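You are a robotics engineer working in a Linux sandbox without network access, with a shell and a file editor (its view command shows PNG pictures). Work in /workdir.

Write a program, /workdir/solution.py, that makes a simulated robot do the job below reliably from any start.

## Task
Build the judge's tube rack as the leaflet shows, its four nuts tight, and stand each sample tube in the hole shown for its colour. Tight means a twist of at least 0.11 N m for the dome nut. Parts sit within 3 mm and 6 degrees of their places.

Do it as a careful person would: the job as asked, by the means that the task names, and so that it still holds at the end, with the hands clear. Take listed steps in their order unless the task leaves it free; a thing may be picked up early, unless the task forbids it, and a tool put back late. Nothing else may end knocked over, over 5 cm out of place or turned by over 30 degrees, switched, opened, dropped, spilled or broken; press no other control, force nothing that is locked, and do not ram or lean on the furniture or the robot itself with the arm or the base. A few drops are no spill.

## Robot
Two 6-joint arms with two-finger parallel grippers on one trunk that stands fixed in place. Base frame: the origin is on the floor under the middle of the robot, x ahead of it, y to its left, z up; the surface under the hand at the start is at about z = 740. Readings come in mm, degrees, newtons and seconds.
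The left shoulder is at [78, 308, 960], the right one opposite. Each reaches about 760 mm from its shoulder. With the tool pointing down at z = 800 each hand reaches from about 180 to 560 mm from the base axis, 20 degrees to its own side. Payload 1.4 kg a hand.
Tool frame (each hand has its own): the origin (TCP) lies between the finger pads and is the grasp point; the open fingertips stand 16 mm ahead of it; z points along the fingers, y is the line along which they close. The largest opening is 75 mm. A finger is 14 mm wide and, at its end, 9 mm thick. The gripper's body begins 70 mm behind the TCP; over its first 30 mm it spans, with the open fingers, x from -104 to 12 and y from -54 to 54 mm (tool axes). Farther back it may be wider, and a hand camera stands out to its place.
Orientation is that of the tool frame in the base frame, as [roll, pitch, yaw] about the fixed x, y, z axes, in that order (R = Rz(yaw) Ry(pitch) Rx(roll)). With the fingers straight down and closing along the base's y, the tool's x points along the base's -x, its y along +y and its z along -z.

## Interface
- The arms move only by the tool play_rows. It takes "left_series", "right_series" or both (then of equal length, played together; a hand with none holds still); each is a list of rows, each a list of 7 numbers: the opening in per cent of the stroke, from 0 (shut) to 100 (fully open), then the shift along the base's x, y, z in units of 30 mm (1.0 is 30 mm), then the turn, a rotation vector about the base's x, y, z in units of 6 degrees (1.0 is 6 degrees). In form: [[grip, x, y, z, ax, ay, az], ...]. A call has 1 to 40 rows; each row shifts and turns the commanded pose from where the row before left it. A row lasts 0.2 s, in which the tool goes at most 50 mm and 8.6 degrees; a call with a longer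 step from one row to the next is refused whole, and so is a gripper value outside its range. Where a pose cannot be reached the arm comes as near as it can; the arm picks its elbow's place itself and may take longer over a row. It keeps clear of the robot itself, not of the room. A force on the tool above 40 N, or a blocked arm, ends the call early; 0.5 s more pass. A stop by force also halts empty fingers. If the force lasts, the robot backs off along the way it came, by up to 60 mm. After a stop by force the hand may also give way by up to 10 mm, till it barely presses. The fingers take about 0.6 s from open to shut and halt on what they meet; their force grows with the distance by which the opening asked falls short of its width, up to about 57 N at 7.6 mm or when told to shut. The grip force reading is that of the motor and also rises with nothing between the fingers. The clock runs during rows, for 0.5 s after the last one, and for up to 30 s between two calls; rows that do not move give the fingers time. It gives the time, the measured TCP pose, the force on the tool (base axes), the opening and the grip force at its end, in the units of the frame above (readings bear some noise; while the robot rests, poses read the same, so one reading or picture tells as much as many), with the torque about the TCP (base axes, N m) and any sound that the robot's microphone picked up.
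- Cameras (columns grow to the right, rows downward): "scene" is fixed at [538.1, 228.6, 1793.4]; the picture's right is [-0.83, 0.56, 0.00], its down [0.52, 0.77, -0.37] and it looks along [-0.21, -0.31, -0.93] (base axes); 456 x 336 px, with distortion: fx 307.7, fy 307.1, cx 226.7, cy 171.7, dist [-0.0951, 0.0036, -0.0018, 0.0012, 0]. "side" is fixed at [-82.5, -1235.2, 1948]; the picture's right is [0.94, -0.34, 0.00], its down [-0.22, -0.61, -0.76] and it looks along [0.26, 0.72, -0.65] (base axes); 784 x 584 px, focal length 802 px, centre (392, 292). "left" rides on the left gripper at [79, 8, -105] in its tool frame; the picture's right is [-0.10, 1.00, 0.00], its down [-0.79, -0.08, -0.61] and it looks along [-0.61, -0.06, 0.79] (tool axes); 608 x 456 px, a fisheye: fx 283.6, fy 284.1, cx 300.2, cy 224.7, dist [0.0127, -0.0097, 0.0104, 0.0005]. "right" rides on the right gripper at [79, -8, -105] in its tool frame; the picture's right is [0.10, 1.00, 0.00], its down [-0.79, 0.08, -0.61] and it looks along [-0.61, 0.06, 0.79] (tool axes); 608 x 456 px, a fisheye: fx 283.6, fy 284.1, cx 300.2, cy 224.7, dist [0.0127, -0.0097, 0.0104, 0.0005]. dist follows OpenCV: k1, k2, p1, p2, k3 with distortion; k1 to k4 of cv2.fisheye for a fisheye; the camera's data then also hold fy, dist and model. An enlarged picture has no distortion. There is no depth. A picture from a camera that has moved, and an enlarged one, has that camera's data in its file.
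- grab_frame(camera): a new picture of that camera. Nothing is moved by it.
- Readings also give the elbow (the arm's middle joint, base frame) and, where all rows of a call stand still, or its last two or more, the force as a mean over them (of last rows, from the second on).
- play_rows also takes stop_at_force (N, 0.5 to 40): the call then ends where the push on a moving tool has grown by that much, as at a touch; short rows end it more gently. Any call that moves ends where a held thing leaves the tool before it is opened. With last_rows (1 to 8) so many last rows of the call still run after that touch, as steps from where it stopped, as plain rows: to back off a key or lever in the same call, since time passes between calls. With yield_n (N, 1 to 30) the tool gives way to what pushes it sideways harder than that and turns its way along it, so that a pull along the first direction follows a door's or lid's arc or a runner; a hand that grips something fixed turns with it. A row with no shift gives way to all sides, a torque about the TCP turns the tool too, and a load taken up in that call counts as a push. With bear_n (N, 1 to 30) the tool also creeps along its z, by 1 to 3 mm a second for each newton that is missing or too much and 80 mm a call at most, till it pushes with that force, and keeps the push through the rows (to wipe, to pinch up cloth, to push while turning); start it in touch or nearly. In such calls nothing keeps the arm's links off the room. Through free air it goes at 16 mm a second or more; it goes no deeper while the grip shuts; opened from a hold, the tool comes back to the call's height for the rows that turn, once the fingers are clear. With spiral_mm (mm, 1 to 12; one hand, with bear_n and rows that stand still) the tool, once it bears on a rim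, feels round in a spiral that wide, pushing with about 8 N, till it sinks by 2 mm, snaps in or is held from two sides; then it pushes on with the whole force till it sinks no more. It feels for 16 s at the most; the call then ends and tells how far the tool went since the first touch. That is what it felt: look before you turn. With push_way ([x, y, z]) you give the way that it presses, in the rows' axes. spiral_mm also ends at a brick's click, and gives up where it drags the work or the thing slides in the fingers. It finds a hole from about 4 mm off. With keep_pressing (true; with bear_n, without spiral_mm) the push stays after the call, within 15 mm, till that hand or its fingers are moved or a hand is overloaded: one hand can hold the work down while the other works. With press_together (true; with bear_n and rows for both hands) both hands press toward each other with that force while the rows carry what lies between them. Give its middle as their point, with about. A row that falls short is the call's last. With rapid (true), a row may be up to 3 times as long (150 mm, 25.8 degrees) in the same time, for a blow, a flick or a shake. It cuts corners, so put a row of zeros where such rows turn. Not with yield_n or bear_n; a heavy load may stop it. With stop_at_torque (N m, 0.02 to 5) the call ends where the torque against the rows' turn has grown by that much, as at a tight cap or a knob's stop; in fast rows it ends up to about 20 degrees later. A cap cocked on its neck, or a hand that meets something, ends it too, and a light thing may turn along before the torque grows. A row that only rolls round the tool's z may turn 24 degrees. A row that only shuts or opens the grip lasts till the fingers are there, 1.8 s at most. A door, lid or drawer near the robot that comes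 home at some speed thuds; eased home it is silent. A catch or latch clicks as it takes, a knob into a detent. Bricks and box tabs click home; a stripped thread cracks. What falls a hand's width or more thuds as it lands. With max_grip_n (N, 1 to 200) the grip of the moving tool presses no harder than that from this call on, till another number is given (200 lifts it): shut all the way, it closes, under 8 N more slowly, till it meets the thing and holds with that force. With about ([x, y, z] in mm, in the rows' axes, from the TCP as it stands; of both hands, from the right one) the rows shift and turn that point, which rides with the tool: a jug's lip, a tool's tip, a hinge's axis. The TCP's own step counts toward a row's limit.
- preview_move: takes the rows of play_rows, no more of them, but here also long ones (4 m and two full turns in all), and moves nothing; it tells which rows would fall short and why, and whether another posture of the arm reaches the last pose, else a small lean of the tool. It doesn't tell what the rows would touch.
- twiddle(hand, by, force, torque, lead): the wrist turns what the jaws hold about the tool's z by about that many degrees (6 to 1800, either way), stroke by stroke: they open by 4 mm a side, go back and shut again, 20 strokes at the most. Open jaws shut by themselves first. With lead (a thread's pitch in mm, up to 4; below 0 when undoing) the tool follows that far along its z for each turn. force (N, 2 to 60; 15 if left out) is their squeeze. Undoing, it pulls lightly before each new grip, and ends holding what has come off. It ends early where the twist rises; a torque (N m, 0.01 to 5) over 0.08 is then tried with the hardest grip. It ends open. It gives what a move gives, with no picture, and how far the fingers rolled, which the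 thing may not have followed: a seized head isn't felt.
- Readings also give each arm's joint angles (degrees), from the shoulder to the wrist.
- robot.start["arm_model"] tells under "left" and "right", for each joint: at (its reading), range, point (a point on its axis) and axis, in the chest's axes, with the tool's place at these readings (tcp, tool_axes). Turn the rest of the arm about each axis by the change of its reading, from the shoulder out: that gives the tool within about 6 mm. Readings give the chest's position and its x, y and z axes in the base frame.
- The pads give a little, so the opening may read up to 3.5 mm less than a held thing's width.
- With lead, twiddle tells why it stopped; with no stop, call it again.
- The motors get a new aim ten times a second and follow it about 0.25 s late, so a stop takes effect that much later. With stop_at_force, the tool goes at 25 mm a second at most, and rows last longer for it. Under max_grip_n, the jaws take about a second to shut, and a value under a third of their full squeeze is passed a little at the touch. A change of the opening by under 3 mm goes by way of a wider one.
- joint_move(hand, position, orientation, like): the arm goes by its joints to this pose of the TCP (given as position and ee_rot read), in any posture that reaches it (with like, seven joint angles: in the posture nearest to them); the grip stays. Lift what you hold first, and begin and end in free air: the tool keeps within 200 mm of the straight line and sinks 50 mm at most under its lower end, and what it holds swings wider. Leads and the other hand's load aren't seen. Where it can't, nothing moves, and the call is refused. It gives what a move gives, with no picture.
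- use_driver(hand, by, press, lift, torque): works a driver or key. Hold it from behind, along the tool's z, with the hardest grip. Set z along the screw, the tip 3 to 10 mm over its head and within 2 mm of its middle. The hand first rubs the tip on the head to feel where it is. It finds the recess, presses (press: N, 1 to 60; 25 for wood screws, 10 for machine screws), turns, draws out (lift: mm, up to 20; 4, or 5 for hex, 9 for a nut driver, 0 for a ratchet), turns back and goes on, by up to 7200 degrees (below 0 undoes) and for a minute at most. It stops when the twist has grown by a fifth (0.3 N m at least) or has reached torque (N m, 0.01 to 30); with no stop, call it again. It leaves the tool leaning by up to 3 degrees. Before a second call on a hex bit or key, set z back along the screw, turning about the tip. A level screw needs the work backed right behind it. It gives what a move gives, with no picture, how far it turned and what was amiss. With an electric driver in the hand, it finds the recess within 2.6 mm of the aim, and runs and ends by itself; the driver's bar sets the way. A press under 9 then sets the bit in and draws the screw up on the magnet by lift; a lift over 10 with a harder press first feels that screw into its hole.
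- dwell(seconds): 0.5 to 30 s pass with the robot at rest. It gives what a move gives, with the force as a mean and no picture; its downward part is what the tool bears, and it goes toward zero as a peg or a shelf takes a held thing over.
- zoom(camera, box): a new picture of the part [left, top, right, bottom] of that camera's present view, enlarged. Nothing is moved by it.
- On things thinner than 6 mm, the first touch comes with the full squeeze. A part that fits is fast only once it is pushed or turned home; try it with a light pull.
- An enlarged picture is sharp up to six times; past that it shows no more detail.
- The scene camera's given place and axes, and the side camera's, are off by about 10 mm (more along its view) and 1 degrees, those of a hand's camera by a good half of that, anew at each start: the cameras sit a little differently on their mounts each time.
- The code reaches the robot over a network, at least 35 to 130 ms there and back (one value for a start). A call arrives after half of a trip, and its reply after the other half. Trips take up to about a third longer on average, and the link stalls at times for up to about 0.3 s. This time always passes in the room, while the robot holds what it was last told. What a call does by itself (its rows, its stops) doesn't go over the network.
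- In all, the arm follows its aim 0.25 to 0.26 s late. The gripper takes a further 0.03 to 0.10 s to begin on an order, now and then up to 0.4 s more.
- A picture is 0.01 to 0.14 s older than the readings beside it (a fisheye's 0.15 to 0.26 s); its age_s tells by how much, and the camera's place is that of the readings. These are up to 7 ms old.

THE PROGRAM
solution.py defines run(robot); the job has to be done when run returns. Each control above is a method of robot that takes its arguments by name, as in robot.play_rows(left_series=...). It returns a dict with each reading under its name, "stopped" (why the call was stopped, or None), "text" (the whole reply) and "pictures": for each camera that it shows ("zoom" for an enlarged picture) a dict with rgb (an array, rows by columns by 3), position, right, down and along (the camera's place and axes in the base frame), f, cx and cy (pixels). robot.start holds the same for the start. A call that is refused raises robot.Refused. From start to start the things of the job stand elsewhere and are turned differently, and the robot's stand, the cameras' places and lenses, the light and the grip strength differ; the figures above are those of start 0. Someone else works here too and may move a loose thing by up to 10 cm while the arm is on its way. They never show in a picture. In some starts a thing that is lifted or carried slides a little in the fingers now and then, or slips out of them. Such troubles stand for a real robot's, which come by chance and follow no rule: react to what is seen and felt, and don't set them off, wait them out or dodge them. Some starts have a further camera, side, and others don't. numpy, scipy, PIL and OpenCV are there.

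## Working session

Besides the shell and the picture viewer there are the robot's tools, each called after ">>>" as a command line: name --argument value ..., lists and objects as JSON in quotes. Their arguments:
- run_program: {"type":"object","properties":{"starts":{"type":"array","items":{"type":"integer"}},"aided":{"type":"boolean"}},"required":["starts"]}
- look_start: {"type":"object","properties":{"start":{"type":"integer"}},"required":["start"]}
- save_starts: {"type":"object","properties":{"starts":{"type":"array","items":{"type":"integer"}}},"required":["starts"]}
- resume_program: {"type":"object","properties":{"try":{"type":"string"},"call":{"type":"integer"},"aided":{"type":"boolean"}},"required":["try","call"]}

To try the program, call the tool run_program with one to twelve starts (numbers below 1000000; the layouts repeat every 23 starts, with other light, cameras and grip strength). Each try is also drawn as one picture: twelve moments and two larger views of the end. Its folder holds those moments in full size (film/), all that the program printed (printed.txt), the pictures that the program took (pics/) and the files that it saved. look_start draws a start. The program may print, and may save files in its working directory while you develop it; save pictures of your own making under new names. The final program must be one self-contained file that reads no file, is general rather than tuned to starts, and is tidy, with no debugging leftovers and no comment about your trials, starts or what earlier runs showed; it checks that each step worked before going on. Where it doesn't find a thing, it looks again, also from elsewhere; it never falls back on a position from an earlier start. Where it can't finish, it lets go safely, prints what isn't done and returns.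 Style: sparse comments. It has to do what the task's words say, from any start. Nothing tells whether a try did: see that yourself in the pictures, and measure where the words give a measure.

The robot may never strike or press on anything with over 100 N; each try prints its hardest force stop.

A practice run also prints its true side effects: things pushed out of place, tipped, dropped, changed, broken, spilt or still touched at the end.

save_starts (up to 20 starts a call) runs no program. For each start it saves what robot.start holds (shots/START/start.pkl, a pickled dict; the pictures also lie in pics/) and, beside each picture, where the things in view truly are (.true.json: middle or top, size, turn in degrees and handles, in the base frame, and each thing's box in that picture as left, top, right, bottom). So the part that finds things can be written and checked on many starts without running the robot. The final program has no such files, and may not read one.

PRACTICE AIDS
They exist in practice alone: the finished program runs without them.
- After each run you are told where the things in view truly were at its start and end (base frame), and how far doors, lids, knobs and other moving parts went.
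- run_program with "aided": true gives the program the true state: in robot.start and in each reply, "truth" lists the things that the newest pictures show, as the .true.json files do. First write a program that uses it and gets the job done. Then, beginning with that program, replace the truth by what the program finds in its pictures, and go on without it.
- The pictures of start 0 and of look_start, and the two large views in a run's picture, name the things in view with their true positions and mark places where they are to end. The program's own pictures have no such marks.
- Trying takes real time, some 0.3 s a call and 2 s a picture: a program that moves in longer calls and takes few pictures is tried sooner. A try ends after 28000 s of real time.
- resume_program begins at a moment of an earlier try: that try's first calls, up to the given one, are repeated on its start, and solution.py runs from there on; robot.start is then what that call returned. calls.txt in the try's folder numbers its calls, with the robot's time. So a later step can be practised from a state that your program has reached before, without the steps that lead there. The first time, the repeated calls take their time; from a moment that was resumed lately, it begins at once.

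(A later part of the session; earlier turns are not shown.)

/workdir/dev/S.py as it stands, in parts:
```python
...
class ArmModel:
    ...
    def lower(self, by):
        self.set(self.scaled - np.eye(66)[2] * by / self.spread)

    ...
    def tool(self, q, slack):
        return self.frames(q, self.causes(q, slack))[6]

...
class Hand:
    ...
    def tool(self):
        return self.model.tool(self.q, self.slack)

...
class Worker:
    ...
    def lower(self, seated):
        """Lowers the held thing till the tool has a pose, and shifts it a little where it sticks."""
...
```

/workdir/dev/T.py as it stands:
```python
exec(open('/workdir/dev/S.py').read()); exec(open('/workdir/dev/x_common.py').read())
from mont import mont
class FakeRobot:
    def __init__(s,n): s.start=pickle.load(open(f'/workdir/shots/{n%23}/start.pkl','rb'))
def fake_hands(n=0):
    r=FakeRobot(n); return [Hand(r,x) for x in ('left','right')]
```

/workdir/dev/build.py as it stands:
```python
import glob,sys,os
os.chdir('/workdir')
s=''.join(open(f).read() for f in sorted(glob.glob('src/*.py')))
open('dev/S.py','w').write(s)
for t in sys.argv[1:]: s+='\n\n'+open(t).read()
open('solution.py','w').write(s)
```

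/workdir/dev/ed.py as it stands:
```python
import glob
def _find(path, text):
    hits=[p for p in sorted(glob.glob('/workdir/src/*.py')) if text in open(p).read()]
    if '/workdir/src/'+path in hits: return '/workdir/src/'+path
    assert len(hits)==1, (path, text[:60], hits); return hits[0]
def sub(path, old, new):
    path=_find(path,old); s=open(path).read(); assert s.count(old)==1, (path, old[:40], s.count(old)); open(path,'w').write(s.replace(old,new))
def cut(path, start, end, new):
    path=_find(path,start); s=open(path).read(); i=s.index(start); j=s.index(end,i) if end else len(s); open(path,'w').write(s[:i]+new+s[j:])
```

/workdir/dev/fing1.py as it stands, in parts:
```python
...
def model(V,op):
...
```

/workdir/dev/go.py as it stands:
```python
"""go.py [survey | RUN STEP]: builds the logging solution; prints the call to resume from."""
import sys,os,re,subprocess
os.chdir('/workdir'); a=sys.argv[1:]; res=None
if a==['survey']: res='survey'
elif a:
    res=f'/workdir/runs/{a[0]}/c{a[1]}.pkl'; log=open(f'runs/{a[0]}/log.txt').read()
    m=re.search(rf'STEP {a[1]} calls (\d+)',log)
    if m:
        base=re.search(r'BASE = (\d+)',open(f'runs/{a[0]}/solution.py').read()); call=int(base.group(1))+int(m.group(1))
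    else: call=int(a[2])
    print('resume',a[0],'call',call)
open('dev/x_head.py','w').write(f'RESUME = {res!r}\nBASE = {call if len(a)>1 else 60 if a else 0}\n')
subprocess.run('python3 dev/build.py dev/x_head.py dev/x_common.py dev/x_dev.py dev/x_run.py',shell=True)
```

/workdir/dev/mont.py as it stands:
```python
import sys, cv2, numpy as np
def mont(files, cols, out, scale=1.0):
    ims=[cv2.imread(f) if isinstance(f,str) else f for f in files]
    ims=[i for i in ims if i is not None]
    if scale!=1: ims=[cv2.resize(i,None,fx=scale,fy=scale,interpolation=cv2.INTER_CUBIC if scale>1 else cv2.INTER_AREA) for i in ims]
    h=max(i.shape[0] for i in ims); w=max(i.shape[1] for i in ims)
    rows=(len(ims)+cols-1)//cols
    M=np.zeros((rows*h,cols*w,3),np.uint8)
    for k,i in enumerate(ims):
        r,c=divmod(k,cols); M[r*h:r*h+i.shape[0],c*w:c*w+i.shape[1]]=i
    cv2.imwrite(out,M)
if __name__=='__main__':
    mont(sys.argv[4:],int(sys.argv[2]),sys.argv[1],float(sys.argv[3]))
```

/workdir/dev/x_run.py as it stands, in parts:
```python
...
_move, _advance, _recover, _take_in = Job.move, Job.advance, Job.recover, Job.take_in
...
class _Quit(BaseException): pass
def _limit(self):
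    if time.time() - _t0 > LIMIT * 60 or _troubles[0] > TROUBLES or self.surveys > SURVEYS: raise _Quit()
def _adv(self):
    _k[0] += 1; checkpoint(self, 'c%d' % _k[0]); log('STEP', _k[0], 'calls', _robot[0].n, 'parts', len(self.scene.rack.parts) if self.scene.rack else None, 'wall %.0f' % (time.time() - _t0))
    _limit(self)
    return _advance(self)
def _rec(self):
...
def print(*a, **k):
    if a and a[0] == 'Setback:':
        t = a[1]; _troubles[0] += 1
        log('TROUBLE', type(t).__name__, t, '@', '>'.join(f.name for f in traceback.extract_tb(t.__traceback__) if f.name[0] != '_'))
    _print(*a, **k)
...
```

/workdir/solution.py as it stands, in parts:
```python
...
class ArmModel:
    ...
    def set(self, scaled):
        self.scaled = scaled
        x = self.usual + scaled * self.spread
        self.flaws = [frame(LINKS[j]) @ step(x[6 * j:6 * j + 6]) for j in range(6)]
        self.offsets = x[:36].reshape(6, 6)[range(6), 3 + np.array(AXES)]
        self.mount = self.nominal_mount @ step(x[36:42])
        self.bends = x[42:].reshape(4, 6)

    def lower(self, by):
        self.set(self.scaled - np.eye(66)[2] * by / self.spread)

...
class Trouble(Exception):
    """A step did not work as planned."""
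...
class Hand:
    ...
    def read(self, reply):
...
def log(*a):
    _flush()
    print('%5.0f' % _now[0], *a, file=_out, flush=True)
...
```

```bash
cd /workdir; PYTHONPATH=dev python3 - <<'E'
from ed import *
sub('a_geom','np.eye(66)[2] * by / self.spread)','np.eye(66)[2] * by / self.spread[2])')
s=open('dev/x_run.py').read()
s=s.replace("""    _limit(self)
    return _advance(self)
""","""    _limit(self)
    try: return _advance(self)
    except (Trouble, self.robot.Refused): raise
    except Exception:
        log('CRASH', traceback.format_exc()); raise Trouble('crash')
""")
open('dev/x_run.py','w').write(s)
E
python3 dev/build.py; python3 -m pyflakes solution.py 2>&1 | head; python3 - <<'E'
import ast,builtins,sys
src=open('/workdir/solution.py').read(); t=ast.parse(src)
import symtable
st=symtable.symtable(src,'s','exec'); g={s.get_name() for s in st.get_symbols() if s.is_assigned() or s.is_imported() or s.is_namespace()}
def walk(s):
    for x in s.get_symbols():
        if x.is_global() and x.get_name() not in g and not hasattr(builtins,x.get_name()): print('undefined',s.get_name(),x.get_name())
    for c in s.get_children(): walk(c)
walk(st)
attrs={n.attr for n in ast.walk(t) if isinstance(n,ast.Attribute) and isinstance(n.ctx,ast.Load)}
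defs={n.name for n in ast.walk(t) if isinstance(n,(ast.FunctionDef,ast.ClassDef))}|{n.attr for n in ast.walk(t) if isinstance(n,ast.Attribute) and isinstance(n.ctx,ast.Store)}
import numpy as np, cv2
known=set(dir(np))|set(dir(np.ndarray))|set(dir(cv2))|set(dir(list))|set(dir(dict))|set(dir(str))|set(dir(np.linalg))
print(sorted(attrs-defs-known))
names={n.id for n in ast.walk(t) if isinstance(n,ast.Name) and isinstance(n.ctx,ast.Load)}
print('unused',sorted((defs|g)-names-attrs))
E
python3 dev/go.py; cat src/f_find.py | sed -n 1,207p
```

```text
python3.13: No module named pyflakes
['CELL', 'CORNER', 'DROPS', 'Refused', 'SHAPE', 'SIXTH', 'align_vectors', 'as_matrix', 'as_rotvec', 'contextmanager', 'from_euler', 'from_matrix', 'grab_frame', 'islice', 'play_rows', 'preview_move', 'product', 'start', 'suppress']
unused []


# ---------------------------------------------------------------- finding things

CELL = 1.5
MAP_SHAPE = round(np.ptp(MAP_X) / CELL), round(np.ptp(MAP_Y) / CELL)
HUES = {"red": 0, "yellow": 50, "green": 112, "blue": 222}


def mosaic(pictures, plane):
    """The median of the pictures on a plane, with the table at a grey of 150, and how many show each spot."""
    layers, count = np.empty((len(pictures), *MAP_SHAPE, 3), np.uint8), np.zeros(MAP_SHAPE, int)
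    for layer, picture in zip(layers, pictures):
        view, shown = overhead(picture, plane, CELL)
        layer[:] = cv2.multiply(view, (*150 / table_colour(picture), 0))
        layer[~shown] = 255
        count += shown
    layers.sort(0, kind="stable")
    return np.take_along_axis(layers, np.maximum(count - 1, 0)[None, ..., None] // 2, 0)[0] * (count > 0)[..., None], count


def map_values(view, points):
    return sample(view, ((np.asarray(points)[None, :, :2] - (MAP_X[0], MAP_Y[0])) / CELL - 0.5)[..., ::-1])[0]


def peaks(score, least, distance):
    """Yields the places of a map's peaks, the highest first."""
    score = score.copy()
    while score.max() > least:
        i, j = np.unravel_index(score.argmax(), score.shape)
        yield on_map((i, j), CELL), score[i, j]
        cv2.circle(score, (int(j), int(i)), round(distance / CELL), float(least), -1)


def find_board(view):
    for pose, length, width in rectangles(cork_coloured(view), CELL, BOARD_TOP):
        if abs(length - 200) < 25 and abs(width - 150) < 25:
            return Thing("board", flat(pose[:3, 3], wrap(yaw_of(pose) + 90 * DEG, np.pi)))
    return None


def find_slabs(view, allowed):
    """The base, known by its white label, and the plates."""
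    dark = np.clip((110 - view.max(2).astype(np.float32)) / 50, 0, 1) * allowed
    offsets = grid(*[np.arange(-60, 61) * CELL] * 2, (0,))
    scores, angles, slabs = np.zeros(MAP_SHAPE, np.float32), np.zeros(MAP_SHAPE), []
    for angle in np.arange(0, 180, 5) * DEG:
        x, y, _ = abs(offsets @ turn(EZ * angle)).T
        inside, around = (x < 72) & (y < 27), (x < 88) & (y < 43) & ((x > 78) | (y > 33))
        score = cv2.filter2D(dark, -1, np.float32(inside / inside.sum() - around / around.sum()).reshape(121, 121))
        angles[score > scores] = angle
        scores = np.maximum(score, scores)
    for place, _ in itertools.islice(peaks(scores, 0.6, 62), 3):
        pose = flat((*place, BASE_TOP), angles[tuple(np.int32(np.round((place - on_map((0, 0), CELL)) / CELL)))])
        label = grid(np.arange(-26, 27, 2), np.arange(-41, -31), (0,))
        whites = [np.percentile(map_values(view, apply(pose, label * s)).min(1), 60) for s in (1, -1)]
        slabs.append((max(whites), pose @ flat((0, 0, 0), np.pi * np.argmax(whites))))
    return [Thing("base", pose) if white > 165 else Thing("plate", shifted(pose, EZ * (PLATE_TOP - BASE_TOP)))
            for white, pose in slabs]


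def colour_maps(view):
    """For each cap colour, how surely each pixel has it."""
    hue, saturation, value = np.moveaxis(cv2.cvtColor(view.astype(np.float32), cv2.COLOR_RGB2HSV), 2, 0)
    strong = np.clip((saturation - 0.28) / 0.17, 0, 1) * (value > 45)
    return {name: strong * (abs(wrap(hue - HUES[name], 360)) < (10 if name == "yellow" else 15 if name == "red" else 35))
            for name in HUES}


def colour_scores(view):
    return {colour: cv2.GaussianBlur(likeness, (0, 0), 3.5 / CELL) - cv2.GaussianBlur(likeness, (0, 0), 14 / CELL)
            for colour, likeness in colour_maps(view).items()}


def find_leaflet(view):
    """The middle of the leaflet's foot, with x pointing away from the robot."""
    red, green, blue = cv2.split(cv2.blur(view.astype(np.float32), (3, 3)))
    cream = np.clip((red - (green + blue) / 2 - 2) / 5, 0, 1) * (red < 1.25 * blue) * (green > 115)
    offsets = grid(np.arange(-45, 46) * CELL, np.arange(-145, 146) * CELL, (0,))
    best = (0.25, None)
    for angle in np.arange(-16, 17, 2) * DEG:
        x, y, _ = (offsets @ turn(EZ * angle)).T
        kernel = np.sign(x) * (abs(x) < 15) * (abs(y) < 212)
        score = cv2.filter2D(cream, -1, np.float32(kernel / np.sum(kernel > 0)).reshape(91, 291), borderType=cv2.BORDER_CONSTANT)
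        score[:round(340 / CELL)] = 0
        for place, strength in itertools.islice(peaks(score, best[0], 1), 1):
            best = (strength, flat((*place, TABLE), angle))
    return best[1]


def read_map(pictures, leaflet):
    """The colour that the leaflet shows for each hole, or None."""
    plane = leaflet @ frame(R=turn(-EY * 66 * DEG)) @ frame((-200, 0, 0))
    scores = colour_scores(mosaic(pictures, plane)[0])
    dots = grid(np.arange(230, 285, 2), np.arange(-170, -60, 2), (0,))[:, None] + HOLES[:, [1, 0, 2]] * (1, -1, 0)
    values = np.array([map_values(score, dots.reshape(-1, 3)).reshape(-1, 6) for score in scores.values()])
    values = values[:, values.max(0).sum(1).argmax()]
    return [list(scores)[k] for k in values.argmax(0)] if values.max(0).min() > 0.25 else None


def best_views(pictures, point, count, size=14):
    around = point + grid((-size, size), (-size, size), (0, 2 * size))
    showing = [p for p in pictures if p.shows(p.project(around)).all()]
    return sorted(showing, key=lambda p: norm(p.pose[:3, 3] - point))[:count]


def vote(pictures, pose, outline, reach):
    """Shifts an outline over the ground to where the pictures together bear it out best. Returns how well, and there."""
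    if not pictures:
        return 0.0, pose
    shifts, total = grid(*[np.arange(-reach, reach + 0.1, 1.25)] * 2, (0,)), []
    for picture in pictures:
        rows = seen_from(picture, pose, outline)
        uv, normals = lay_over(picture, pose, rows)
        middle = apply(pose, rows[:, :3].mean(0))
        moved = uv + (picture.project(middle + shifts) - picture.project(middle))[:, None]
        blur = 0.8 if picture.lens is not None else max(1, round(0.4 * picture.scale(middle)))
        scores = agreement(picture.slopes(blur), moved, normals, rows[:, 9]).mean(1)
        total.append((scores + cv2.dilate(scores.reshape(round(len(shifts) ** 0.5), -1), np.ones((3, 3))).ravel()) / 2)
    total = np.sort(total, 0)[len(total) // 4:].mean(0)
    return total.max(), shifted(pose, shifts[total.argmax()])


def find_tubes(pictures, leaflet):
    """Upright tubes, the surest first."""
    view, count = mosaic(pictures, level(TABLE + 116))
    tubes = []
    for colour, score in colour_scores(view).items():
        for place, strength in peaks(score * (count > 1), 0.4, 20):
            tube = Thing("tube", frame((*place, TABLE + 6)))
            views = [tube.channel(p) for p in best_views(pictures, tube.place + EZ * 95, 6)]
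            if views and apply(inv(leaflet), tube.place)[0] < 0:
                tube.colour = colour
                tube.score, tube.pose = vote(views, tube.pose, tube.outline, 4)
                tubes.append(tube)
    return sorted(tubes, key=lambda tube: -tube.score)


def resting_poses(kind, lying):
    """The ways in which a small part can rest on the ground at the origin."""
    if not lying:
        return [flat((0, 0, 0), a * DEG) for a in (range(0, 60, 15) if kind == "nut" else (0,))]
    length, radius = SIZES[kind]
    side = frame((-length / 2, 0, radius), turn(EY * 90 * DEG) @ turn(EZ * 30 * DEG * (kind == "nut")))
    return [flat((0, 0, 0), a * DEG) @ side for a in range(0, 180 if kind in ("short", "long") else 360, 10 if kind == "long" else 20)]


def guesses(pictures, place, reach, lying):
    """For each kind of small part, how well it would explain the pictures of a place, and in which pose."""
    return {kind: best_of(vote(pictures, shifted(pose, place), OUTLINES[kind], reach) for pose in resting_poses(kind, lying))
            for kind in SMALL}


def dark_spots(view, allowed):
    grey = cv2.GaussianBlur(view.mean(2, dtype=np.float32), (0, 0), 1.0)
    around = cv2.morphologyEx(grey, cv2.MORPH_CLOSE, cv2.getStructuringElement(cv2.MORPH_ELLIPSE, (17, 17)))
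    return list(itertools.islice(peaks(cv2.GaussianBlur((around - grey) * allowed, (0, 0), 2.2), 7, 13), 60))


def region(points):
    cells = (np.asarray(points)[:, :2] - (MAP_X[0], MAP_Y[0])) / CELL - 0.5
    return cv2.fillConvexPoly(np.zeros(MAP_SHAPE, np.uint8), cv2.convexHull(np.int32(np.round(cells[:, ::-1]))), 1) > 0


def corners(pose, x, y):
    return apply(pose, grid((-x, x), (-y, y), (0,)))


def table_top(view):
    """Where the map shows the table's top."""
    plain = cv2.morphologyEx(np.uint8(abs(view - np.float32(156)).max(2) < 25), cv2.MORPH_OPEN, np.ones((9, 9)))
    contour = max(cv2.findContours(plain, cv2.RETR_EXTERNAL, cv2.CHAIN_APPROX_SIMPLE)[0], key=cv2.contourArea)
    return region(on_map(contour[:, 0, ::-1], CELL))


def best_guess(guessed):
    """The kind that some guesses point to. A short spacer's outline also fits the foot of the other parts."""
    if guessed["long"][0] > max(0.44, guessed["short"][0] - 0.12):
        return "long"
    return "nut" if guessed["nut"][0] > guessed["short"][0] - 0.035 else "short"


def covered(pictures, covers):
    """Copies of the pictures in which things, given by their corners, are marked as hiding the ground."""
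    pictures = [copy.copy(picture) for picture in pictures]
    for picture, points in itertools.product(pictures, covers):
        if apply(inv(picture.pose), points)[:, 2].max() > 0:
            picture.hide(points)
    return pictures


def find_parts(pictures, z, bare, black=False):
    """What may be spacers and nuts on a ground at a height, where it is bare."""
    view, count = mosaic(pictures, level(z + 1))
    view[count == 0] = 130
    parts = []
    for spot, strength in dark_spots(255 - view if black else view, bare & (count > 0)):
        place = np.r_[spot, z]
        views = best_views(pictures, place, 7, 4)
        if not views or any(norm(part.place - place) < 17 and part.score > 0.6 for part in parts):
            continue
        if vote(views[:4], frame(place), OUTLINES["short"], 5)[0] + strength / 200 > 0.45:
            guessed = guesses(views, place, 5, False)
            part = Thing(best_guess(guessed), guessed[best_guess(guessed)][1])
            part.score = guessed[part.kind][0] + min(strength, 45) / 150 - 0.2 / len(views) - 0.25 * black
            parts.append(part)
    return parts
```

```bash
cd /workdir/dev; python3 - <<'E'
from T import *
h=fake_hands()[0]; a=h.tool[:3,3]; h.model.lower(2.0); print(a,h.tool[:3,3])
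E
```

```text
[291.7 415.1 973.6] [291.7 415.1 971.6]
```

>>> run_program --starts '[72,73,74,75,77,79,80,81,82,83,86,91]'

```text
start 72: the program ran to its end; ended at 795 s after 499 calls; force stops 0; side effects: none; picture: runs/035_start72/film.png
truly, at the start (base frame, mm): rack base middle [395.0, -150.0, 779.0], turned 174.0 degrees; short spacer middle [373.0, 41.0, 747.0], turned -143.0 degrees; long spacer middle [338.0, 191.0, 759.0], turned -147.0 degrees; short spacer middle [588.0, 199.0, 747.0], turned -108.0 degrees; long spacer middle [608.0, 32.0, 759.0], turned -111.0 degrees; short spacer middle [316.0, -4.0, 747.0], turned -180.0 degrees; long spacer middle [699.0, 92.0, 759.0], turned 1.0 degrees; short spacer middle [317.0, 108.0, 747.0], turned -4.0 degrees; long spacer middle [677.0, 47.0, 759.0], turned 31.0 degrees; holed acrylic plate middle [526.0, -65.0, 756.0], turned -92.0 degrees; holed acrylic plate middle [616.0, -68.0, 756.0], turned -92.0 degrees; blue-capped sample tube middle [429.0, -319.0, 802.0], turned -107.0 degrees; blue-capped sample tube middle [368.0, -347.0, 802.0], turned -107.0 degrees; green-capped sample tube middle [395.0, -262.0, 802.0], turned -107.0 degrees; green-capped sample tube middle [416.0, -362.0, 802.0], turned -107.0 degrees; yellow-capped sample tube middle [442.0, -276.0, 802.0], turned -107.0 degrees
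truly, at the end (base frame, mm): rack base middle [354.0, -118.0, 779.0], turned 142.0 degrees; short spacer middle [313.0, -70.0, 758.0], turned -149.0 degrees; long spacer middle [410.0, -148.0, 788.0], turned -171.0 degrees; short spacer middle [288.0, -100.0, 758.0], turned -90.0 degrees; long spacer middle [387.0, -178.0, 788.0], turned -150.0 degrees; short spacer middle [410.0, -148.0, 758.0], turned 153.0 degrees; long spacer middle [312.0, -71.0, 788.0], turned 34.0 degrees; short spacer middle [387.0, -177.0, 758.0], turned -83.0 degrees; long spacer middle [288.0, -100.0, 788.0], turned -34.0 degrees; holed acrylic plate middle [350.0, -125.0, 767.0], turned 142.0 degrees; holed acrylic plate middle [350.0, -124.0, 809.0], turned -38.0 degrees; blue-capped sample tube middle [429.0, -319.0, 802.0], turned -107.0 degrees; blue-capped sample tube middle [368.0, -347.0, 802.0], turned -107.0 degrees; green-capped sample tube middle [395.0, -262.0, 802.0], turned -107.0 degrees; green-capped sample tube middle [416.0, -362.0, 802.0], turned -107.0 degrees; yellow-capped sample tube middle [442.0, -276.0, 802.0], turned -107.0 degrees
Setback: no hand can turn a nut
Setback: no hand can turn a nut
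Setback: no hand can turn a nut
Setback: no hand can turn a nut
Setback: no hand can turn a nut
Setback: no hand can turn a nut
Setback: no hand can turn a nut
Setback: no hand can turn a nut
Setback: no hand can turn a nut
Setback: no hand can turn a nut
Not done: 4 of the tight nuts
Not done: 6 of the tubes

start 73: the program ran to its end; ended at 1111 s after 600 calls; force stops 0; side effects: none; picture: runs/035_start73/film.png
truly, at the start (base frame, mm): rack base middle [450.0, -150.0, 779.0], turned 96.0 degrees; short spacer middle [496.0, 154.0, 755.0], turned -148.0 degrees; long spacer middle [516.0, 206.0, 767.0], turned -13.0 degrees; short spacer middle [765.0, 114.0, 747.0], turned -44.0 degrees; long spacer middle [540.0, 71.0, 759.0], turned 20.0 degrees; short spacer middle [468.0, -36.0, 747.0], turned 109.0 degrees; long spacer middle [673.0, 224.0, 759.0], turned -50.0 degrees; short spacer middle [534.0, 401.0, 747.0], turned -4.0 degrees; long spacer middle [490.0, 41.0, 759.0], turned -80.0 degrees; holed acrylic plate middle [614.0, -58.0, 756.0], turned -91.0 degrees; holed acrylic plate middle [704.0, -59.0, 756.0], turned -91.0 degrees; blue-capped sample tube middle [623.0, -305.0, 802.0], turned -78.0 degrees; blue-capped sample tube middle [583.0, -360.0, 802.0], turned -78.0 degrees; green-capped sample tube middle [565.0, -271.0, 802.0], turned -78.0 degrees; green-capped sample tube middle [632.0, -349.0, 802.0], turned -78.0 degrees; yellow-capped sample tube middle [614.0, -261.0, 802.0], turned -78.0 degrees
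truly, at the end (base frame, mm): rack base middle [450.0, -150.0, 779.0], turned 96.0 degrees; short spacer middle [430.0, -216.0, 758.0], turned 167.0 degrees; long spacer middle [516.0, 206.0, 767.0], turned -13.0 degrees; short spacer middle [772.0, 111.0, 747.0], turned -51.0 degrees; long spacer middle [540.0, 71.0, 759.0], turned 20.0 degrees; short spacer middle [469.0, -212.0, 758.0], turned 46.0 degrees; long spacer middle [408.0, 124.0, 759.0], turned -60.0 degrees; short spacer middle [455.0, -86.0, 758.0], turned -32.0 degrees; long spacer middle [490.0, 41.0, 759.0], turned -80.0 degrees; holed acrylic plate middle [614.0, -58.0, 756.0], turned -91.0 degrees; holed acrylic plate middle [704.0, -59.0, 756.0], turned -91.0 degrees; blue-capped sample tube middle [623.0, -305.0, 802.0], turned -78.0 degrees; blue-capped sample tube middle [583.0, -360.0, 802.0], turned -78.0 degrees; green-capped sample tube middle [565.0, -271.0, 802.0], turned -78.0 degrees; green-capped sample tube middle [632.0, -349.0, 802.0], turned -78.0 degrees; yellow-capped sample tube middle [614.0, -261.0, 802.0], turned -78.0 degrees
Setback: the fingers missed the short
Setback: a pose is out of reach
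Setback: no short is to be had
Setback: no short is to be had
Setback: no short is to be had
Setback: no short is to be had
Setback: no short is to be had
quit

start 74: the program ran to its end; ended at 2907 s after 1376 calls; force stops 0; side effects: tr nut on the floor; picture: runs/035_start74/film.png
truly, at the start (base frame, mm): rack base middle [405.0, -133.0, 779.0], turned -5.0 degrees; short spacer middle [560.0, -57.0, 747.0], turned 162.0 degrees; long spacer middle [335.0, 77.0, 759.0], turned -78.0 degrees; short spacer middle [357.0, 19.0, 747.0], turned 48.0 degrees; long spacer middle [717.0, 34.0, 759.0], turned 123.0 degrees; short spacer middle [348.0, 213.0, 747.0], turned -112.0 degrees; long spacer middle [532.0, 174.0, 767.0], turned -4.0 degrees; short spacer middle [644.0, 160.0, 747.0], turned -173.0 degrees; long spacer middle [524.0, -44.0, 759.0], turned 167.0 degrees; holed acrylic plate middle [575.0, -196.0, 756.0], turned -110.0 degrees; holed acrylic plate middle [660.0, -227.0, 756.0], turned -110.0 degrees; blue-capped sample tube middle [454.0, -282.0, 802.0], turned -97.0 degrees; blue-capped sample tube middle [399.0, -321.0, 802.0], turned -97.0 degrees; green-capped sample tube middle [410.0, -232.0, 802.0], turned -97.0 degrees; green-capped sample tube middle [448.0, -327.0, 802.0], turned -97.0 degrees; yellow-capped sample tube middle [460.0, -238.0, 802.0], turned -97.0 degrees
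truly, at the end (base frame, mm): rack base middle [377.0, -132.0, 779.0], turned -17.0 degrees; short spacer middle [433.0, -163.0, 758.0], turned 149.0 degrees; long spacer middle [444.0, -126.0, 788.0], turned -105.0 degrees; long spacer middle [314.0, -125.0, 788.0], turned 88.0 degrees; short spacer middle [325.0, -89.0, 758.0], turned -86.0 degrees; long spacer middle [325.0, -89.0, 788.0], turned 50.0 degrees; short spacer middle [313.0, -125.0, 758.0], turned 95.0 degrees; long spacer middle [433.0, -162.0, 788.0], turned 150.0 degrees; holed acrylic plate middle [380.0, -126.0, 767.0], turned 163.0 degrees; holed acrylic plate middle [379.0, -126.0, 809.0], turned -18.0 degrees; blue-capped sample tube middle [454.0, -282.0, 802.0], turned -97.0 degrees; blue-capped sample tube middle [399.0, -321.0, 802.0], turned -97.0 degrees; green-capped sample tube middle [410.0, -232.0, 802.0], turned -97.0 degrees; green-capped sample tube middle [448.0, -327.0, 802.0], turned -97.0 degrees; yellow-capped sample tube middle [460.0, -238.0, 802.0], turned -97.0 degrees; red-capped sample tube middle [404.0, -276.0, 802.0], turned -97.0 degrees
Setback: a base slipped out of the fingers
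Setback: a nut is not in its place
Setback: a nut is not in its place
quit

start 75: the program ran to its end; ended at 1322 s after 758 calls; force stops 0; side effects: none; picture: runs/035_start75/film.png
truly, at the start (base frame, mm): rack base middle [466.0, -94.0, 779.0], turned 92.0 degrees; short spacer middle [542.0, 340.0, 747.0], turned -49.0 degrees; long spacer middle [535.0, 59.0, 759.0], turned 73.0 degrees; short spacer middle [480.0, 282.0, 755.0], turned -8.0 degrees; long spacer middle [723.0, 277.0, 759.0], turned 65.0 degrees; short spacer middle [386.0, 79.0, 747.0], turned 140.0 degrees; long spacer middle [502.0, 19.0, 759.0], turned 65.0 degrees; short spacer middle [579.0, 55.0, 747.0], turned 152.0 degrees; long spacer middle [684.0, 132.0, 759.0], turned -178.0 degrees; holed acrylic plate middle [573.0, -74.0, 756.0], turned -86.0 degrees; holed acrylic plate middle [663.0, -68.0, 756.0], turned -86.0 degrees; blue-capped sample tube middle [410.0, -317.0, 802.0], turned -102.0 degrees; blue-capped sample tube middle [352.0, -350.0, 802.0], turned -102.0 degrees; green-capped sample tube middle [371.0, -262.0, 802.0], turned -102.0 degrees; green-capped sample tube middle [400.0, -361.0, 802.0], turned -102.0 degrees; yellow-capped sample tube middle [420.0, -273.0, 802.0], turned -102.0 degrees
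truly, at the end (base frame, mm): rack base middle [408.0, -33.0, 779.0], turned 174.0 degrees; short spacer middle [343.0, -52.0, 758.0], turned -54.0 degrees; long spacer middle [469.0, -65.0, 788.0], turned 108.0 degrees; short spacer middle [469.0, -64.0, 758.0], turned 33.0 degrees; long spacer middle [347.0, -15.0, 788.0], turned 92.0 degrees; short spacer middle [472.0, -27.0, 758.0], turned 174.0 degrees; long spacer middle [472.0, -27.0, 788.0], turned 118.0 degrees; short spacer middle [347.0, -14.0, 758.0], turned 162.0 degrees; long spacer middle [344.0, -52.0, 788.0], turned 153.0 degrees; holed acrylic plate middle [409.0, -40.0, 809.0], turned -6.0 degrees; holed acrylic plate middle [407.0, -40.0, 767.0], turned -5.0 degrees; blue-capped sample tube middle [410.0, -317.0, 802.0], turned -102.0 degrees; blue-capped sample tube middle [352.0, -350.0, 802.0], turned -102.0 degrees; green-capped sample tube middle [371.0, -262.0, 802.0], turned -102.0 degrees; green-capped sample tube middle [400.0, -361.0, 802.0], turned -102.0 degrees; yellow-capped sample tube middle [420.0, -273.0, 802.0], turned -102.0 degrees
Setback: the fingers missed the short
Setback: a small part is not where it was
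Setback: the fingers missed the nut
Setback: the base is not where it was
Setback: no hand can turn a nut
Setback: no hand can turn a nut
Setback: no hand can turn a nut
Setback: no hand can turn a nut
Setback: no hand can turn a nut
Setback: no hand can turn a nut
Setback: no hand can turn a nut
Setback: no hand can turn a nut
Setback: no hand can turn a nut
quit

start 77: the program ran to its end; ended at 1426 s after 682 calls; force stops 0; side effects: none; picture: runs/035_start77/film.png
truly, at the start (base frame, mm): rack base middle [335.0, 39.0, 779.0], turned -50.0 degrees; short spacer middle [470.0, 363.0, 755.0], turned 169.0 degrees; long spacer middle [568.0, 152.0, 759.0], turned -128.0 degrees; short spacer middle [293.0, 165.0, 747.0], turned -136.0 degrees; long spacer middle [260.0, 301.0, 759.0], turned -9.0 degrees; short spacer middle [373.0, 150.0, 747.0], turned -17.0 degrees; long spacer middle [467.0, 547.0, 759.0], turned 96.0 degrees; short spacer middle [234.0, 372.0, 747.0], turned 162.0 degrees; long spacer middle [350.0, 203.0, 759.0], turned 177.0 degrees; holed acrylic plate middle [477.0, 53.0, 756.0], turned -99.0 degrees; holed acrylic plate middle [566.0, 38.0, 756.0], turned -99.0 degrees; blue-capped sample tube middle [418.0, -169.0, 802.0], turned -80.0 degrees; blue-capped sample tube middle [377.0, -222.0, 802.0], turned -80.0 degrees; green-capped sample tube middle [361.0, -134.0, 802.0], turned -80.0 degrees; green-capped sample tube middle [427.0, -213.0, 802.0], turned -80.0 degrees; yellow-capped sample tube middle [410.0, -125.0, 802.0], turned -80.0 degrees
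truly, at the end (base frame, mm): rack base middle [335.0, 39.0, 779.0], turned -50.0 degrees; short spacer middle [366.0, -18.0, 758.0], turned 19.0 degrees; long spacer middle [285.0, 79.0, 788.0], turned -122.0 degrees; short spacer middle [394.0, 6.0, 758.0], turned -176.0 degrees; long spacer middle [315.0, 104.0, 788.0], turned -29.0 degrees; short spacer middle [314.0, 103.0, 758.0], turned 23.0 degrees; long spacer middle [365.0, -18.0, 788.0], turned -33.0 degrees; long spacer middle [394.0, 7.0, 788.0], turned -156.0 degrees; holed acrylic plate middle [340.0, 44.0, 767.0], turned -50.0 degrees; holed acrylic plate middle [340.0, 43.0, 809.0], turned -51.0 degrees; blue-capped sample tube middle [418.0, -169.0, 802.0], turned -80.0 degrees; blue-capped sample tube middle [377.0, -222.0, 802.0], turned -80.0 degrees; green-capped sample tube middle [361.0, -134.0, 802.0], turned -80.0 degrees; green-capped sample tube middle [427.0, -213.0, 802.0], turned -80.0 degrees; yellow-capped sample tube middle [410.0, -125.0, 802.0], turned -80.0 degrees; red-capped sample tube middle [369.0, -178.0, 802.0], turned -80.0 degrees
quit

start 79: the program ran to its end; ended at 1050 s after 601 calls; force stops 0; side effects: none; picture: runs/035_start79/film.png
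truly, at the start (base frame, mm): rack base middle [415.0, 47.0, 779.0], turned -94.0 degrees; short spacer middle [606.0, 254.0, 747.0], turned -2.0 degrees; long spacer middle [459.0, 438.0, 759.0], turned -141.0 degrees; short spacer middle [344.0, -12.0, 747.0], turned -15.0 degrees; long spacer middle [505.0, 366.0, 767.0], turned -158.0 degrees; short spacer middle [535.0, 65.0, 747.0], turned -77.0 degrees; long spacer middle [599.0, 213.0, 759.0], turned -116.0 degrees; short spacer middle [349.0, 131.0, 747.0], turned 146.0 degrees; long spacer middle [295.0, -38.0, 759.0], turned 80.0 degrees; holed acrylic plate middle [505.0, -57.0, 756.0], turned -88.0 degrees; holed acrylic plate middle [595.0, -53.0, 756.0], turned -88.0 degrees; blue-capped sample tube middle [399.0, -224.0, 802.0], turned -74.0 degrees; blue-capped sample tube middle [364.0, -281.0, 802.0], turned -74.0 degrees; green-capped sample tube middle [339.0, -195.0, 802.0], turned -74.0 degrees; green-capped sample tube middle [412.0, -267.0, 802.0], turned -74.0 degrees; yellow-capped sample tube middle [387.0, -181.0, 802.0], turned -74.0 degrees
truly, at the end (base frame, mm): rack base middle [403.0, -10.0, 779.0], turned -84.0 degrees; short spacer middle [398.0, -74.0, 758.0], turned 129.0 degrees; long spacer middle [396.0, -74.0, 788.0], turned 58.0 degrees; short spacer middle [422.0, 54.0, 758.0], turned -18.0 degrees; long spacer middle [423.0, 55.0, 788.0], turned -178.0 degrees; short spacer middle [385.0, 52.0, 758.0], turned 49.0 degrees; long spacer middle [385.0, 52.0, 788.0], turned -163.0 degrees; short spacer middle [434.0, -70.0, 758.0], turned 92.0 degrees; long spacer middle [434.0, -71.0, 788.0], turned 52.0 degrees; holed acrylic plate middle [410.0, -10.0, 767.0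], turned -84.0 degrees; holed acrylic plate middle [409.0, -9.0, 809.0], turned -85.0 degrees; blue-capped sample tube middle [399.0, -224.0, 802.0], turned -74.0 degrees; blue-capped sample tube middle [364.0, -281.0, 802.0], turned -74.0 degrees; green-capped sample tube middle [339.0, -195.0, 802.0], turned -74.0 degrees; green-capped sample tube middle [412.0, -267.0, 802.0], turned -74.0 degrees; yellow-capped sample tube middle [387.0, -181.0, 802.0], turned -74.0 degrees
Setback: a small part is not where it was
Setback: a short slipped out of the fingers
Setback: a short is not in its place
Setback: no hand can turn a nut
Setback: no hand can turn a nut
Setback: no hand can turn a nut
Setback: no hand can turn a nut
Setback: no hand can turn a nut
Setback: no hand can turn a nut
Setback: no hand can turn a nut
Setback: no hand can turn a nut
Setback: no hand can turn a nut
Setback: no hand can turn a nut
quit

start 80: the program ran to its end; ended at 1925 s after 894 calls; force stops 0; side effects: none; picture: runs/035_start80/film.png
truly, at the start (base frame, mm): rack base middle [361.0, -54.0, 779.0], turned -179.0 degrees; short spacer middle [335.0, 17.0, 747.0], turned -68.0 degrees; long spacer middle [394.0, 18.0, 759.0], turned 38.0 degrees; short spacer middle [439.0, 369.0, 747.0], turned 137.0 degrees; long spacer middle [657.0, 78.0, 759.0], turned 160.0 degrees; short spacer middle [606.0, 111.0, 747.0], turned -93.0 degrees; long spacer middle [343.0, 90.0, 759.0], turned 143.0 degrees; short spacer middle [333.0, -167.0, 747.0], turned 67.0 degrees; long spacer middle [350.0, 302.0, 759.0], turned -139.0 degrees; holed acrylic plate middle [512.0, -19.0, 756.0], turned -100.0 degrees; holed acrylic plate middle [600.0, -35.0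, 756.0], turned -100.0 degrees; blue-capped sample tube middle [523.0, -296.0, 802.0], turned -114.0 degrees; blue-capped sample tube middle [459.0, -317.0, 802.0], turned -114.0 degrees; green-capped sample tube middle [495.0, -235.0, 802.0], turned -114.0 degrees; green-capped sample tube middle [505.0, -337.0, 802.0], turned -114.0 degrees; yellow-capped sample tube middle [541.0, -255.0, 802.0], turned -114.0 degrees
truly, at the end (base frame, mm): rack base middle [361.0, -53.0, 779.0], turned -179.0 degrees; short spacer middle [423.0, -40.0, 758.0], turned -149.0 degrees; long spacer middle [424.0, -78.0, 788.0], turned -52.0 degrees; short spacer middle [298.0, -80.0, 758.0], turned 68.0 degrees; long spacer middle [298.0, -42.0, 788.0], turned 130.0 degrees; short spacer middle [298.0, -42.0, 758.0], turned -140.0 degrees; long spacer middle [424.0, -40.0, 788.0], turned 142.0 degrees; short spacer middle [424.0, -78.0, 758.0], turned -13.0 degrees; long spacer middle [298.0, -81.0, 788.0], turned 161.0 degrees; holed acrylic plate middle [361.0, -60.0, 767.0], turned -179.0 degrees; holed acrylic plate middle [360.0, -61.0, 809.0], turned -179.0 degrees; blue-capped sample tube middle [523.0, -296.0, 802.0], turned -114.0 degrees; blue-capped sample tube middle [459.0, -317.0, 802.0], turned -114.0 degrees; green-capped sample tube middle [495.0, -235.0, 802.0], turned -114.0 degrees; green-capped sample tube middle [505.0, -337.0, 802.0], turned -114.0 degrees; yellow-capped sample tube middle [541.0, -255.0, 802.0], turned -114.0 degrees
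quit

start 81: the program ran to its end; ended at 1193 s after 647 calls; force stops 0; side effects: none; picture: runs/035_start81/film.png
truly, at the start (base frame, mm): rack base middle [476.0, -115.0, 779.0], turned -75.0 degrees; short spacer middle [723.0, 148.0, 747.0], turned -134.0 degrees; long spacer middle [416.0, 98.0, 759.0], turned 180.0 degrees; short spacer middle [395.0, 6.0, 747.0], turned -110.0 degrees; long spacer middle [440.0, 37.0, 759.0], turned -113.0 degrees; short spacer middle [652.0, 144.0, 747.0], turned 4.0 degrees; long spacer middle [599.0, 51.0, 767.0], turned 142.0 degrees; short spacer middle [738.0, 93.0, 747.0], turned 53.0 degrees; long spacer middle [680.0, -14.0, 759.0], turned -28.0 degrees; holed acrylic plate middle [642.0, -135.0, 756.0], turned -105.0 degrees; holed acrylic plate middle [729.0, -158.0, 756.0], turned -105.0 degrees; blue-capped sample tube middle [453.0, -375.0, 802.0], turned -97.0 degrees; blue-capped sample tube middle [397.0, -414.0, 802.0], turned -97.0 degrees; green-capped sample tube middle [408.0, -324.0, 802.0], turned -97.0 degrees; green-capped sample tube middle [447.0, -420.0, 802.0], turned -97.0 degrees; yellow-capped sample tube middle [458.0, -331.0, 802.0], turned -97.0 degrees
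truly, at the end (base frame, mm): rack base middle [425.0, -175.0, 779.0], turned -81.0 degrees; short spacer middle [423.0, -240.0, 758.0], turned -50.0 degrees; long spacer middle [416.0, 98.0, 759.0], turned 180.0 degrees; short spacer middle [460.0, -234.0, 758.0], turned 151.0 degrees; long spacer middle [440.0, 37.0, 759.0], turned -113.0 degrees; short spacer middle [440.0, -109.0, 758.0], turned -61.0 degrees; long spacer middle [599.0, 51.0, 767.0], turned 142.0 degrees; short spacer middle [793.0, 128.0, 747.0], turned 54.0 degrees; long spacer middle [680.0, -14.0, 759.0], turned -28.0 degrees; holed acrylic plate middle [642.0, -135.0, 756.0], turned -105.0 degrees; holed acrylic plate middle [729.0, -158.0, 756.0], turned -105.0 degrees; blue-capped sample tube middle [453.0, -375.0, 802.0], turned -97.0 degrees; blue-capped sample tube middle [397.0, -414.0, 802.0], turned -97.0 degrees; green-capped sample tube middle [408.0, -324.0, 802.0], turned -97.0 degrees; green-capped sample tube middle [447.0, -420.0, 802.0], turned -97.0 degrees; yellow-capped sample tube middle [458.0, -331.0, 802.0], turned -97.0 degrees
Setback: a small part is not where it was
Setback: no short is to be had
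Setback: no short is to be had
Setback: no short is to be had
Setback: no short is to be had
quit

start 82: the program ran to its end; ended at 927 s after 603 calls; force stops 0; side effects: none; picture: runs/035_start82/film.png
truly, at the start (base frame, mm): rack base middle [413.0, -125.0, 779.0], turned 29.0 degrees; short spacer middle [580.0, 342.0, 747.0], turned -29.0 degrees; long spacer middle [349.0, 263.0, 759.0], turned 144.0 degrees; short spacer middle [451.0, 63.0, 747.0], turned -107.0 degrees; long spacer middle [619.0, 256.0, 759.0], turned -130.0 degrees; short spacer middle [585.0, 85.0, 746.0], turned -1.0 degrees; long spacer middle [755.0, 36.0, 759.0], turned -52.0 degrees; short spacer middle [574.0, -227.0, 747.0], turned -10.0 degrees; long spacer middle [358.0, 205.0, 759.0], turned 117.0 degrees; holed acrylic plate middle [574.0, -20.0, 756.0], turned -97.0 degrees; holed acrylic plate middle [663.0, -30.0, 756.0], turned -97.0 degrees; blue-capped sample tube middle [468.0, -340.0, 802.0], turned -118.0 degrees; blue-capped sample tube middle [403.0, -357.0, 802.0], turned -118.0 degrees; green-capped sample tube middle [445.0, -277.0, 802.0], turned -118.0 degrees; green-capped sample tube middle [447.0, -380.0, 802.0], turned -118.0 degrees; yellow-capped sample tube middle [490.0, -301.0, 802.0], turned -118.0 degrees
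truly, at the end (base frame, mm): rack base middle [392.0, -110.0, 779.0], turned 97.0 degrees; short spacer middle [375.0, -176.0, 758.0], turned -101.0 degrees; long spacer middle [397.0, -45.0, 788.0], turned 114.0 degrees; short spacer middle [397.0, -46.0, 758.0], turned -58.0 degrees; long spacer middle [374.0, -175.0, 788.0], turned 178.0 degrees; short spacer middle [359.0, -50.0, 758.0], turned 95.0 degrees; long spacer middle [359.0, -51.0, 788.0], turned 158.0 degrees; short spacer middle [412.0, -171.0, 758.0], turned -14.0 degrees; long spacer middle [412.0, -170.0, 788.0], turned 76.0 degrees; holed acrylic plate middle [386.0, -110.0, 767.0], turned -83.0 degrees; holed acrylic plate middle [385.0, -111.0, 809.0], turned -82.0 degrees; blue-capped sample tube middle [468.0, -340.0, 802.0], turned -118.0 degrees; blue-capped sample tube middle [403.0, -357.0, 802.0], turned -118.0 degrees; green-capped sample tube middle [445.0, -277.0, 802.0], turned -118.0 degrees; green-capped sample tube middle [447.0, -380.0, 802.0], turned -118.0 degrees; yellow-capped sample tube middle [490.0, -301.0, 802.0], turned -118.0 degrees
Setback: the plate does not go in
Setback: no hand can turn a nut
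Setback: no hand can turn a nut
Setback: no hand can turn a nut
Setback: no hand can turn a nut
Setback: no hand can turn a nut
Setback: no hand can turn a nut
Setback: no hand can turn a nut
Setback: no hand can turn a nut
Setback: no hand can turn a nut
Setback: no hand can turn a nut
Not done: 4 of the tight nuts
Not done: 6 of the tubes

start 83: the program ran to its end; ended at 1358 s after 771 calls; force stops 0; side effects: none; picture: runs/035_start83/film.png
truly, at the start (base frame, mm): rack base middle [576.0, -339.0, 779.0], turned -38.0 degrees; short spacer middle [593.0, 57.0, 747.0], turned 126.0 degrees; long spacer middle [553.0, 133.0, 759.0], turned -107.0 degrees; short spacer middle [401.0, 315.0, 747.0], turned 97.0 degrees; long spacer middle [401.0, 281.0, 759.0], turned 125.0 degrees; short spacer middle [307.0, 324.0, 747.0], turned -95.0 degrees; long spacer middle [293.0, 40.0, 759.0], turned 20.0 degrees; short spacer middle [513.0, 84.0, 747.0], turned 162.0 degrees; long spacer middle [621.0, 14.0, 759.0], turned 148.0 degrees; holed acrylic plate middle [434.0, -75.0, 756.0], turned -107.0 degrees; holed acrylic plate middle [520.0, -101.0, 756.0], turned -107.0 degrees; blue-capped sample tube middle [379.0, -325.0, 802.0], turned -109.0 degrees; blue-capped sample tube middle [317.0, -351.0, 802.0], turned -109.0 degrees; green-capped sample tube middle [346.0, -266.0, 802.0], turned -109.0 degrees; green-capped sample tube middle [364.0, -367.0, 802.0], turned -109.0 degrees; yellow-capped sample tube middle [393.0, -282.0, 802.0], turned -109.0 degrees
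truly, at the end (base frame, mm): rack base middle [315.0, -129.0, 779.0], turned -80.0 degrees; short spacer middle [292.0, -70.0, 758.0], turned 96.0 degrees; long spacer middle [314.0, -193.0, 788.0], turned -156.0 degrees; short spacer middle [314.0, -193.0, 758.0], turned -42.0 degrees; long spacer middle [330.0, -62.0, 788.0], turned 105.0 degrees; short spacer middle [330.0, -62.0, 758.0], turned -164.0 degrees; long spacer middle [351.0, -187.0, 788.0], turned -19.0 degrees; short spacer middle [351.0, -187.0, 758.0], turned 131.0 degrees; long spacer middle [293.0, -70.0, 788.0], turned 118.0 degrees; holed acrylic plate middle [323.0, -129.0, 767.0], turned -80.0 degrees; holed acrylic plate middle [322.0, -129.0, 809.0], turned -80.0 degrees; blue-capped sample tube middle [379.0, -325.0, 802.0], turned -109.0 degrees; blue-capped sample tube middle [317.0, -351.0, 802.0], turned -109.0 degrees; green-capped sample tube middle [346.0, -266.0, 802.0], turned -109.0 degrees; green-capped sample tube middle [364.0, -367.0, 802.0], turned -109.0 degrees; yellow-capped sample tube middle [393.0, -282.0, 802.0], turned -109.0 degrees
Setback: a small part is not where it was
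Setback: a nut is not in its place
Setback: no hand can turn a nut
Setback: no hand can turn a nut
Setback: no hand can turn a nut
Setback: no hand can turn a nut
Setback: no hand can turn a nut
Setback: no hand can turn a nut
Setback: no hand can turn a nut
Setback: no hand can turn a nut
Setback: no hand can turn a nut
Setback: no hand can turn a nut
Not done: 3 of the tight nuts
Not done: 6 of the tubes

start 86: the program ran to its end; ended at 1832 s after 1026 calls; force stops 0; side effects: tr nut on the floor; picture: runs/035_start86/film.png
truly, at the start (base frame, mm): rack base middle [361.0, -53.0, 779.0], turned -105.0 degrees; short spacer middle [299.0, 333.0, 747.0], turned 57.0 degrees; long spacer middle [655.0, 89.0, 759.0], turned -28.0 degrees; short spacer middle [455.0, 169.0, 755.0], turned -119.0 degrees; long spacer middle [284.0, 234.0, 759.0], turned 126.0 degrees; short spacer middle [614.0, 273.0, 747.0], turned -119.0 degrees; long spacer middle [536.0, 101.0, 759.0], turned -108.0 degrees; short spacer middle [667.0, 127.0, 747.0], turned 93.0 degrees; long spacer middle [437.0, 320.0, 746.0], turned 167.0 degrees; holed acrylic plate middle [494.0, -21.0, 756.0], turned -103.0 degrees; holed acrylic plate middle [582.0, -41.0, 756.0], turned -103.0 degrees; blue-capped sample tube middle [463.0, -285.0, 802.0], turned -62.0 degrees; blue-capped sample tube middle [440.0, -348.0, 802.0], turned -62.0 degrees; green-capped sample tube middle [398.0, -268.0, 802.0], turned -62.0 degrees; green-capped sample tube middle [484.0, -325.0, 802.0], turned -62.0 degrees; yellow-capped sample tube middle [442.0, -245.0, 802.0], turned -62.0 degrees
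truly, at the end (base frame, mm): rack base middle [361.0, -53.0, 779.0], turned -105.0 degrees; short spacer middle [402.0, 2.0, 758.0], turned 18.0 degrees; long spacer middle [366.0, 12.0, 788.0], turned -56.0 degrees; short spacer middle [365.0, 12.0, 758.0], turned 115.0 degrees; long spacer middle [402.0, 2.0, 788.0], turned 131.0 degrees; short spacer middle [369.0, -120.0, 758.0], turned -127.0 degrees; long spacer middle [369.0, -120.0, 788.0], turned -125.0 degrees; short spacer middle [332.0, -111.0, 758.0], turned 97.0 degrees; long spacer middle [333.0, -110.0, 788.0], turned -29.0 degrees; holed acrylic plate middle [367.0, -55.0, 767.0], turned -105.0 degrees; holed acrylic plate middle [368.0, -55.0, 809.0], turned -105.0 degrees; blue-capped sample tube middle [463.0, -285.0, 802.0], turned -62.0 degrees; blue-capped sample tube middle [440.0, -348.0, 802.0], turned -62.0 degrees; green-capped sample tube middle [398.0, -268.0, 802.0], turned -62.0 degrees; green-capped sample tube middle [484.0, -325.0, 802.0], turned -62.0 degrees; yellow-capped sample tube middle [442.0, -245.0, 802.0], turned -62.0 degrees
Setback: no long is to be had
Setback: no long is to be had
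Setback: no long is to be had
Setback: the base is not where it was
Setback: a nut is not in its place
quit

start 91: the program ran to its end; ended at 2635 s after 1350 calls; force stops 0; side effects: none; picture: runs/035_start91/film.png
truly, at the start (base frame, mm): rack base middle [620.0, -152.0, 779.0], turned -164.0 degrees; short spacer middle [642.0, 131.0, 747.0], turned 106.0 degrees; long spacer middle [431.0, 241.0, 767.0], turned -166.0 degrees; short spacer middle [571.0, 114.0, 747.0], turned 77.0 degrees; long spacer middle [441.0, 70.0, 759.0], turned -17.0 degrees; short spacer middle [691.0, 56.0, 747.0], turned 39.0 degrees; long spacer middle [428.0, -11.0, 759.0], turned -70.0 degrees; short spacer middle [468.0, -77.0, 747.0], turned -92.0 degrees; long spacer middle [281.0, 246.0, 759.0], turned 135.0 degrees; holed acrylic plate middle [520.0, 5.0, 756.0], turned -90.0 degrees; holed acrylic plate middle [610.0, 5.0, 756.0], turned -90.0 degrees; blue-capped sample tube middle [457.0, -184.0, 802.0], turned -68.0 degrees; blue-capped sample tube middle [428.0, -244.0, 802.0], turned -68.0 degrees; green-capped sample tube middle [394.0, -161.0, 802.0], turned -68.0 degrees; green-capped sample tube middle [474.0, -225.0, 802.0], turned -68.0 degrees; yellow-capped sample tube middle [440.0, -142.0, 802.0], turned -68.0 degrees
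truly, at the end (base frame, mm): rack base middle [324.0, 8.0, 779.0], turned -124.0 degrees; short spacer middle [311.0, -59.0, 758.0], turned -37.0 degrees; long spacer middle [311.0, -59.0, 788.0], turned 148.0 degrees; short spacer middle [348.0, 67.0, 758.0], turned 52.0 degrees; long spacer middle [349.0, 67.0, 788.0], turned -2.0 degrees; short spacer middle [280.0, -37.0, 758.0], turned 31.0 degrees; long spacer middle [380.0, 46.0, 788.0], turned -113.0 degrees; short spacer middle [380.0, 47.0, 758.0], turned -130.0 degrees; long spacer middle [279.0, -37.0, 788.0], turned 53.0 degrees; holed acrylic plate middle [329.0, 4.0, 767.0], turned -124.0 degrees; holed acrylic plate middle [331.0, 4.0, 809.0], turned -124.0 degrees; blue-capped sample tube middle [457.0, -184.0, 802.0], turned -68.0 degrees; blue-capped sample tube middle [428.0, -244.0, 802.0], turned -68.0 degrees; green-capped sample tube middle [394.0, -161.0, 802.0], turned -68.0 degrees; green-capped sample tube middle [474.0, -225.0, 802.0], turned -68.0 degrees; yellow-capped sample tube middle [440.0, -142.0, 802.0], turned -68.0 degrees
Setback: a small part is not where it was
Setback: a small part is not where it was
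Setback: a small part is not where it was
quit
```

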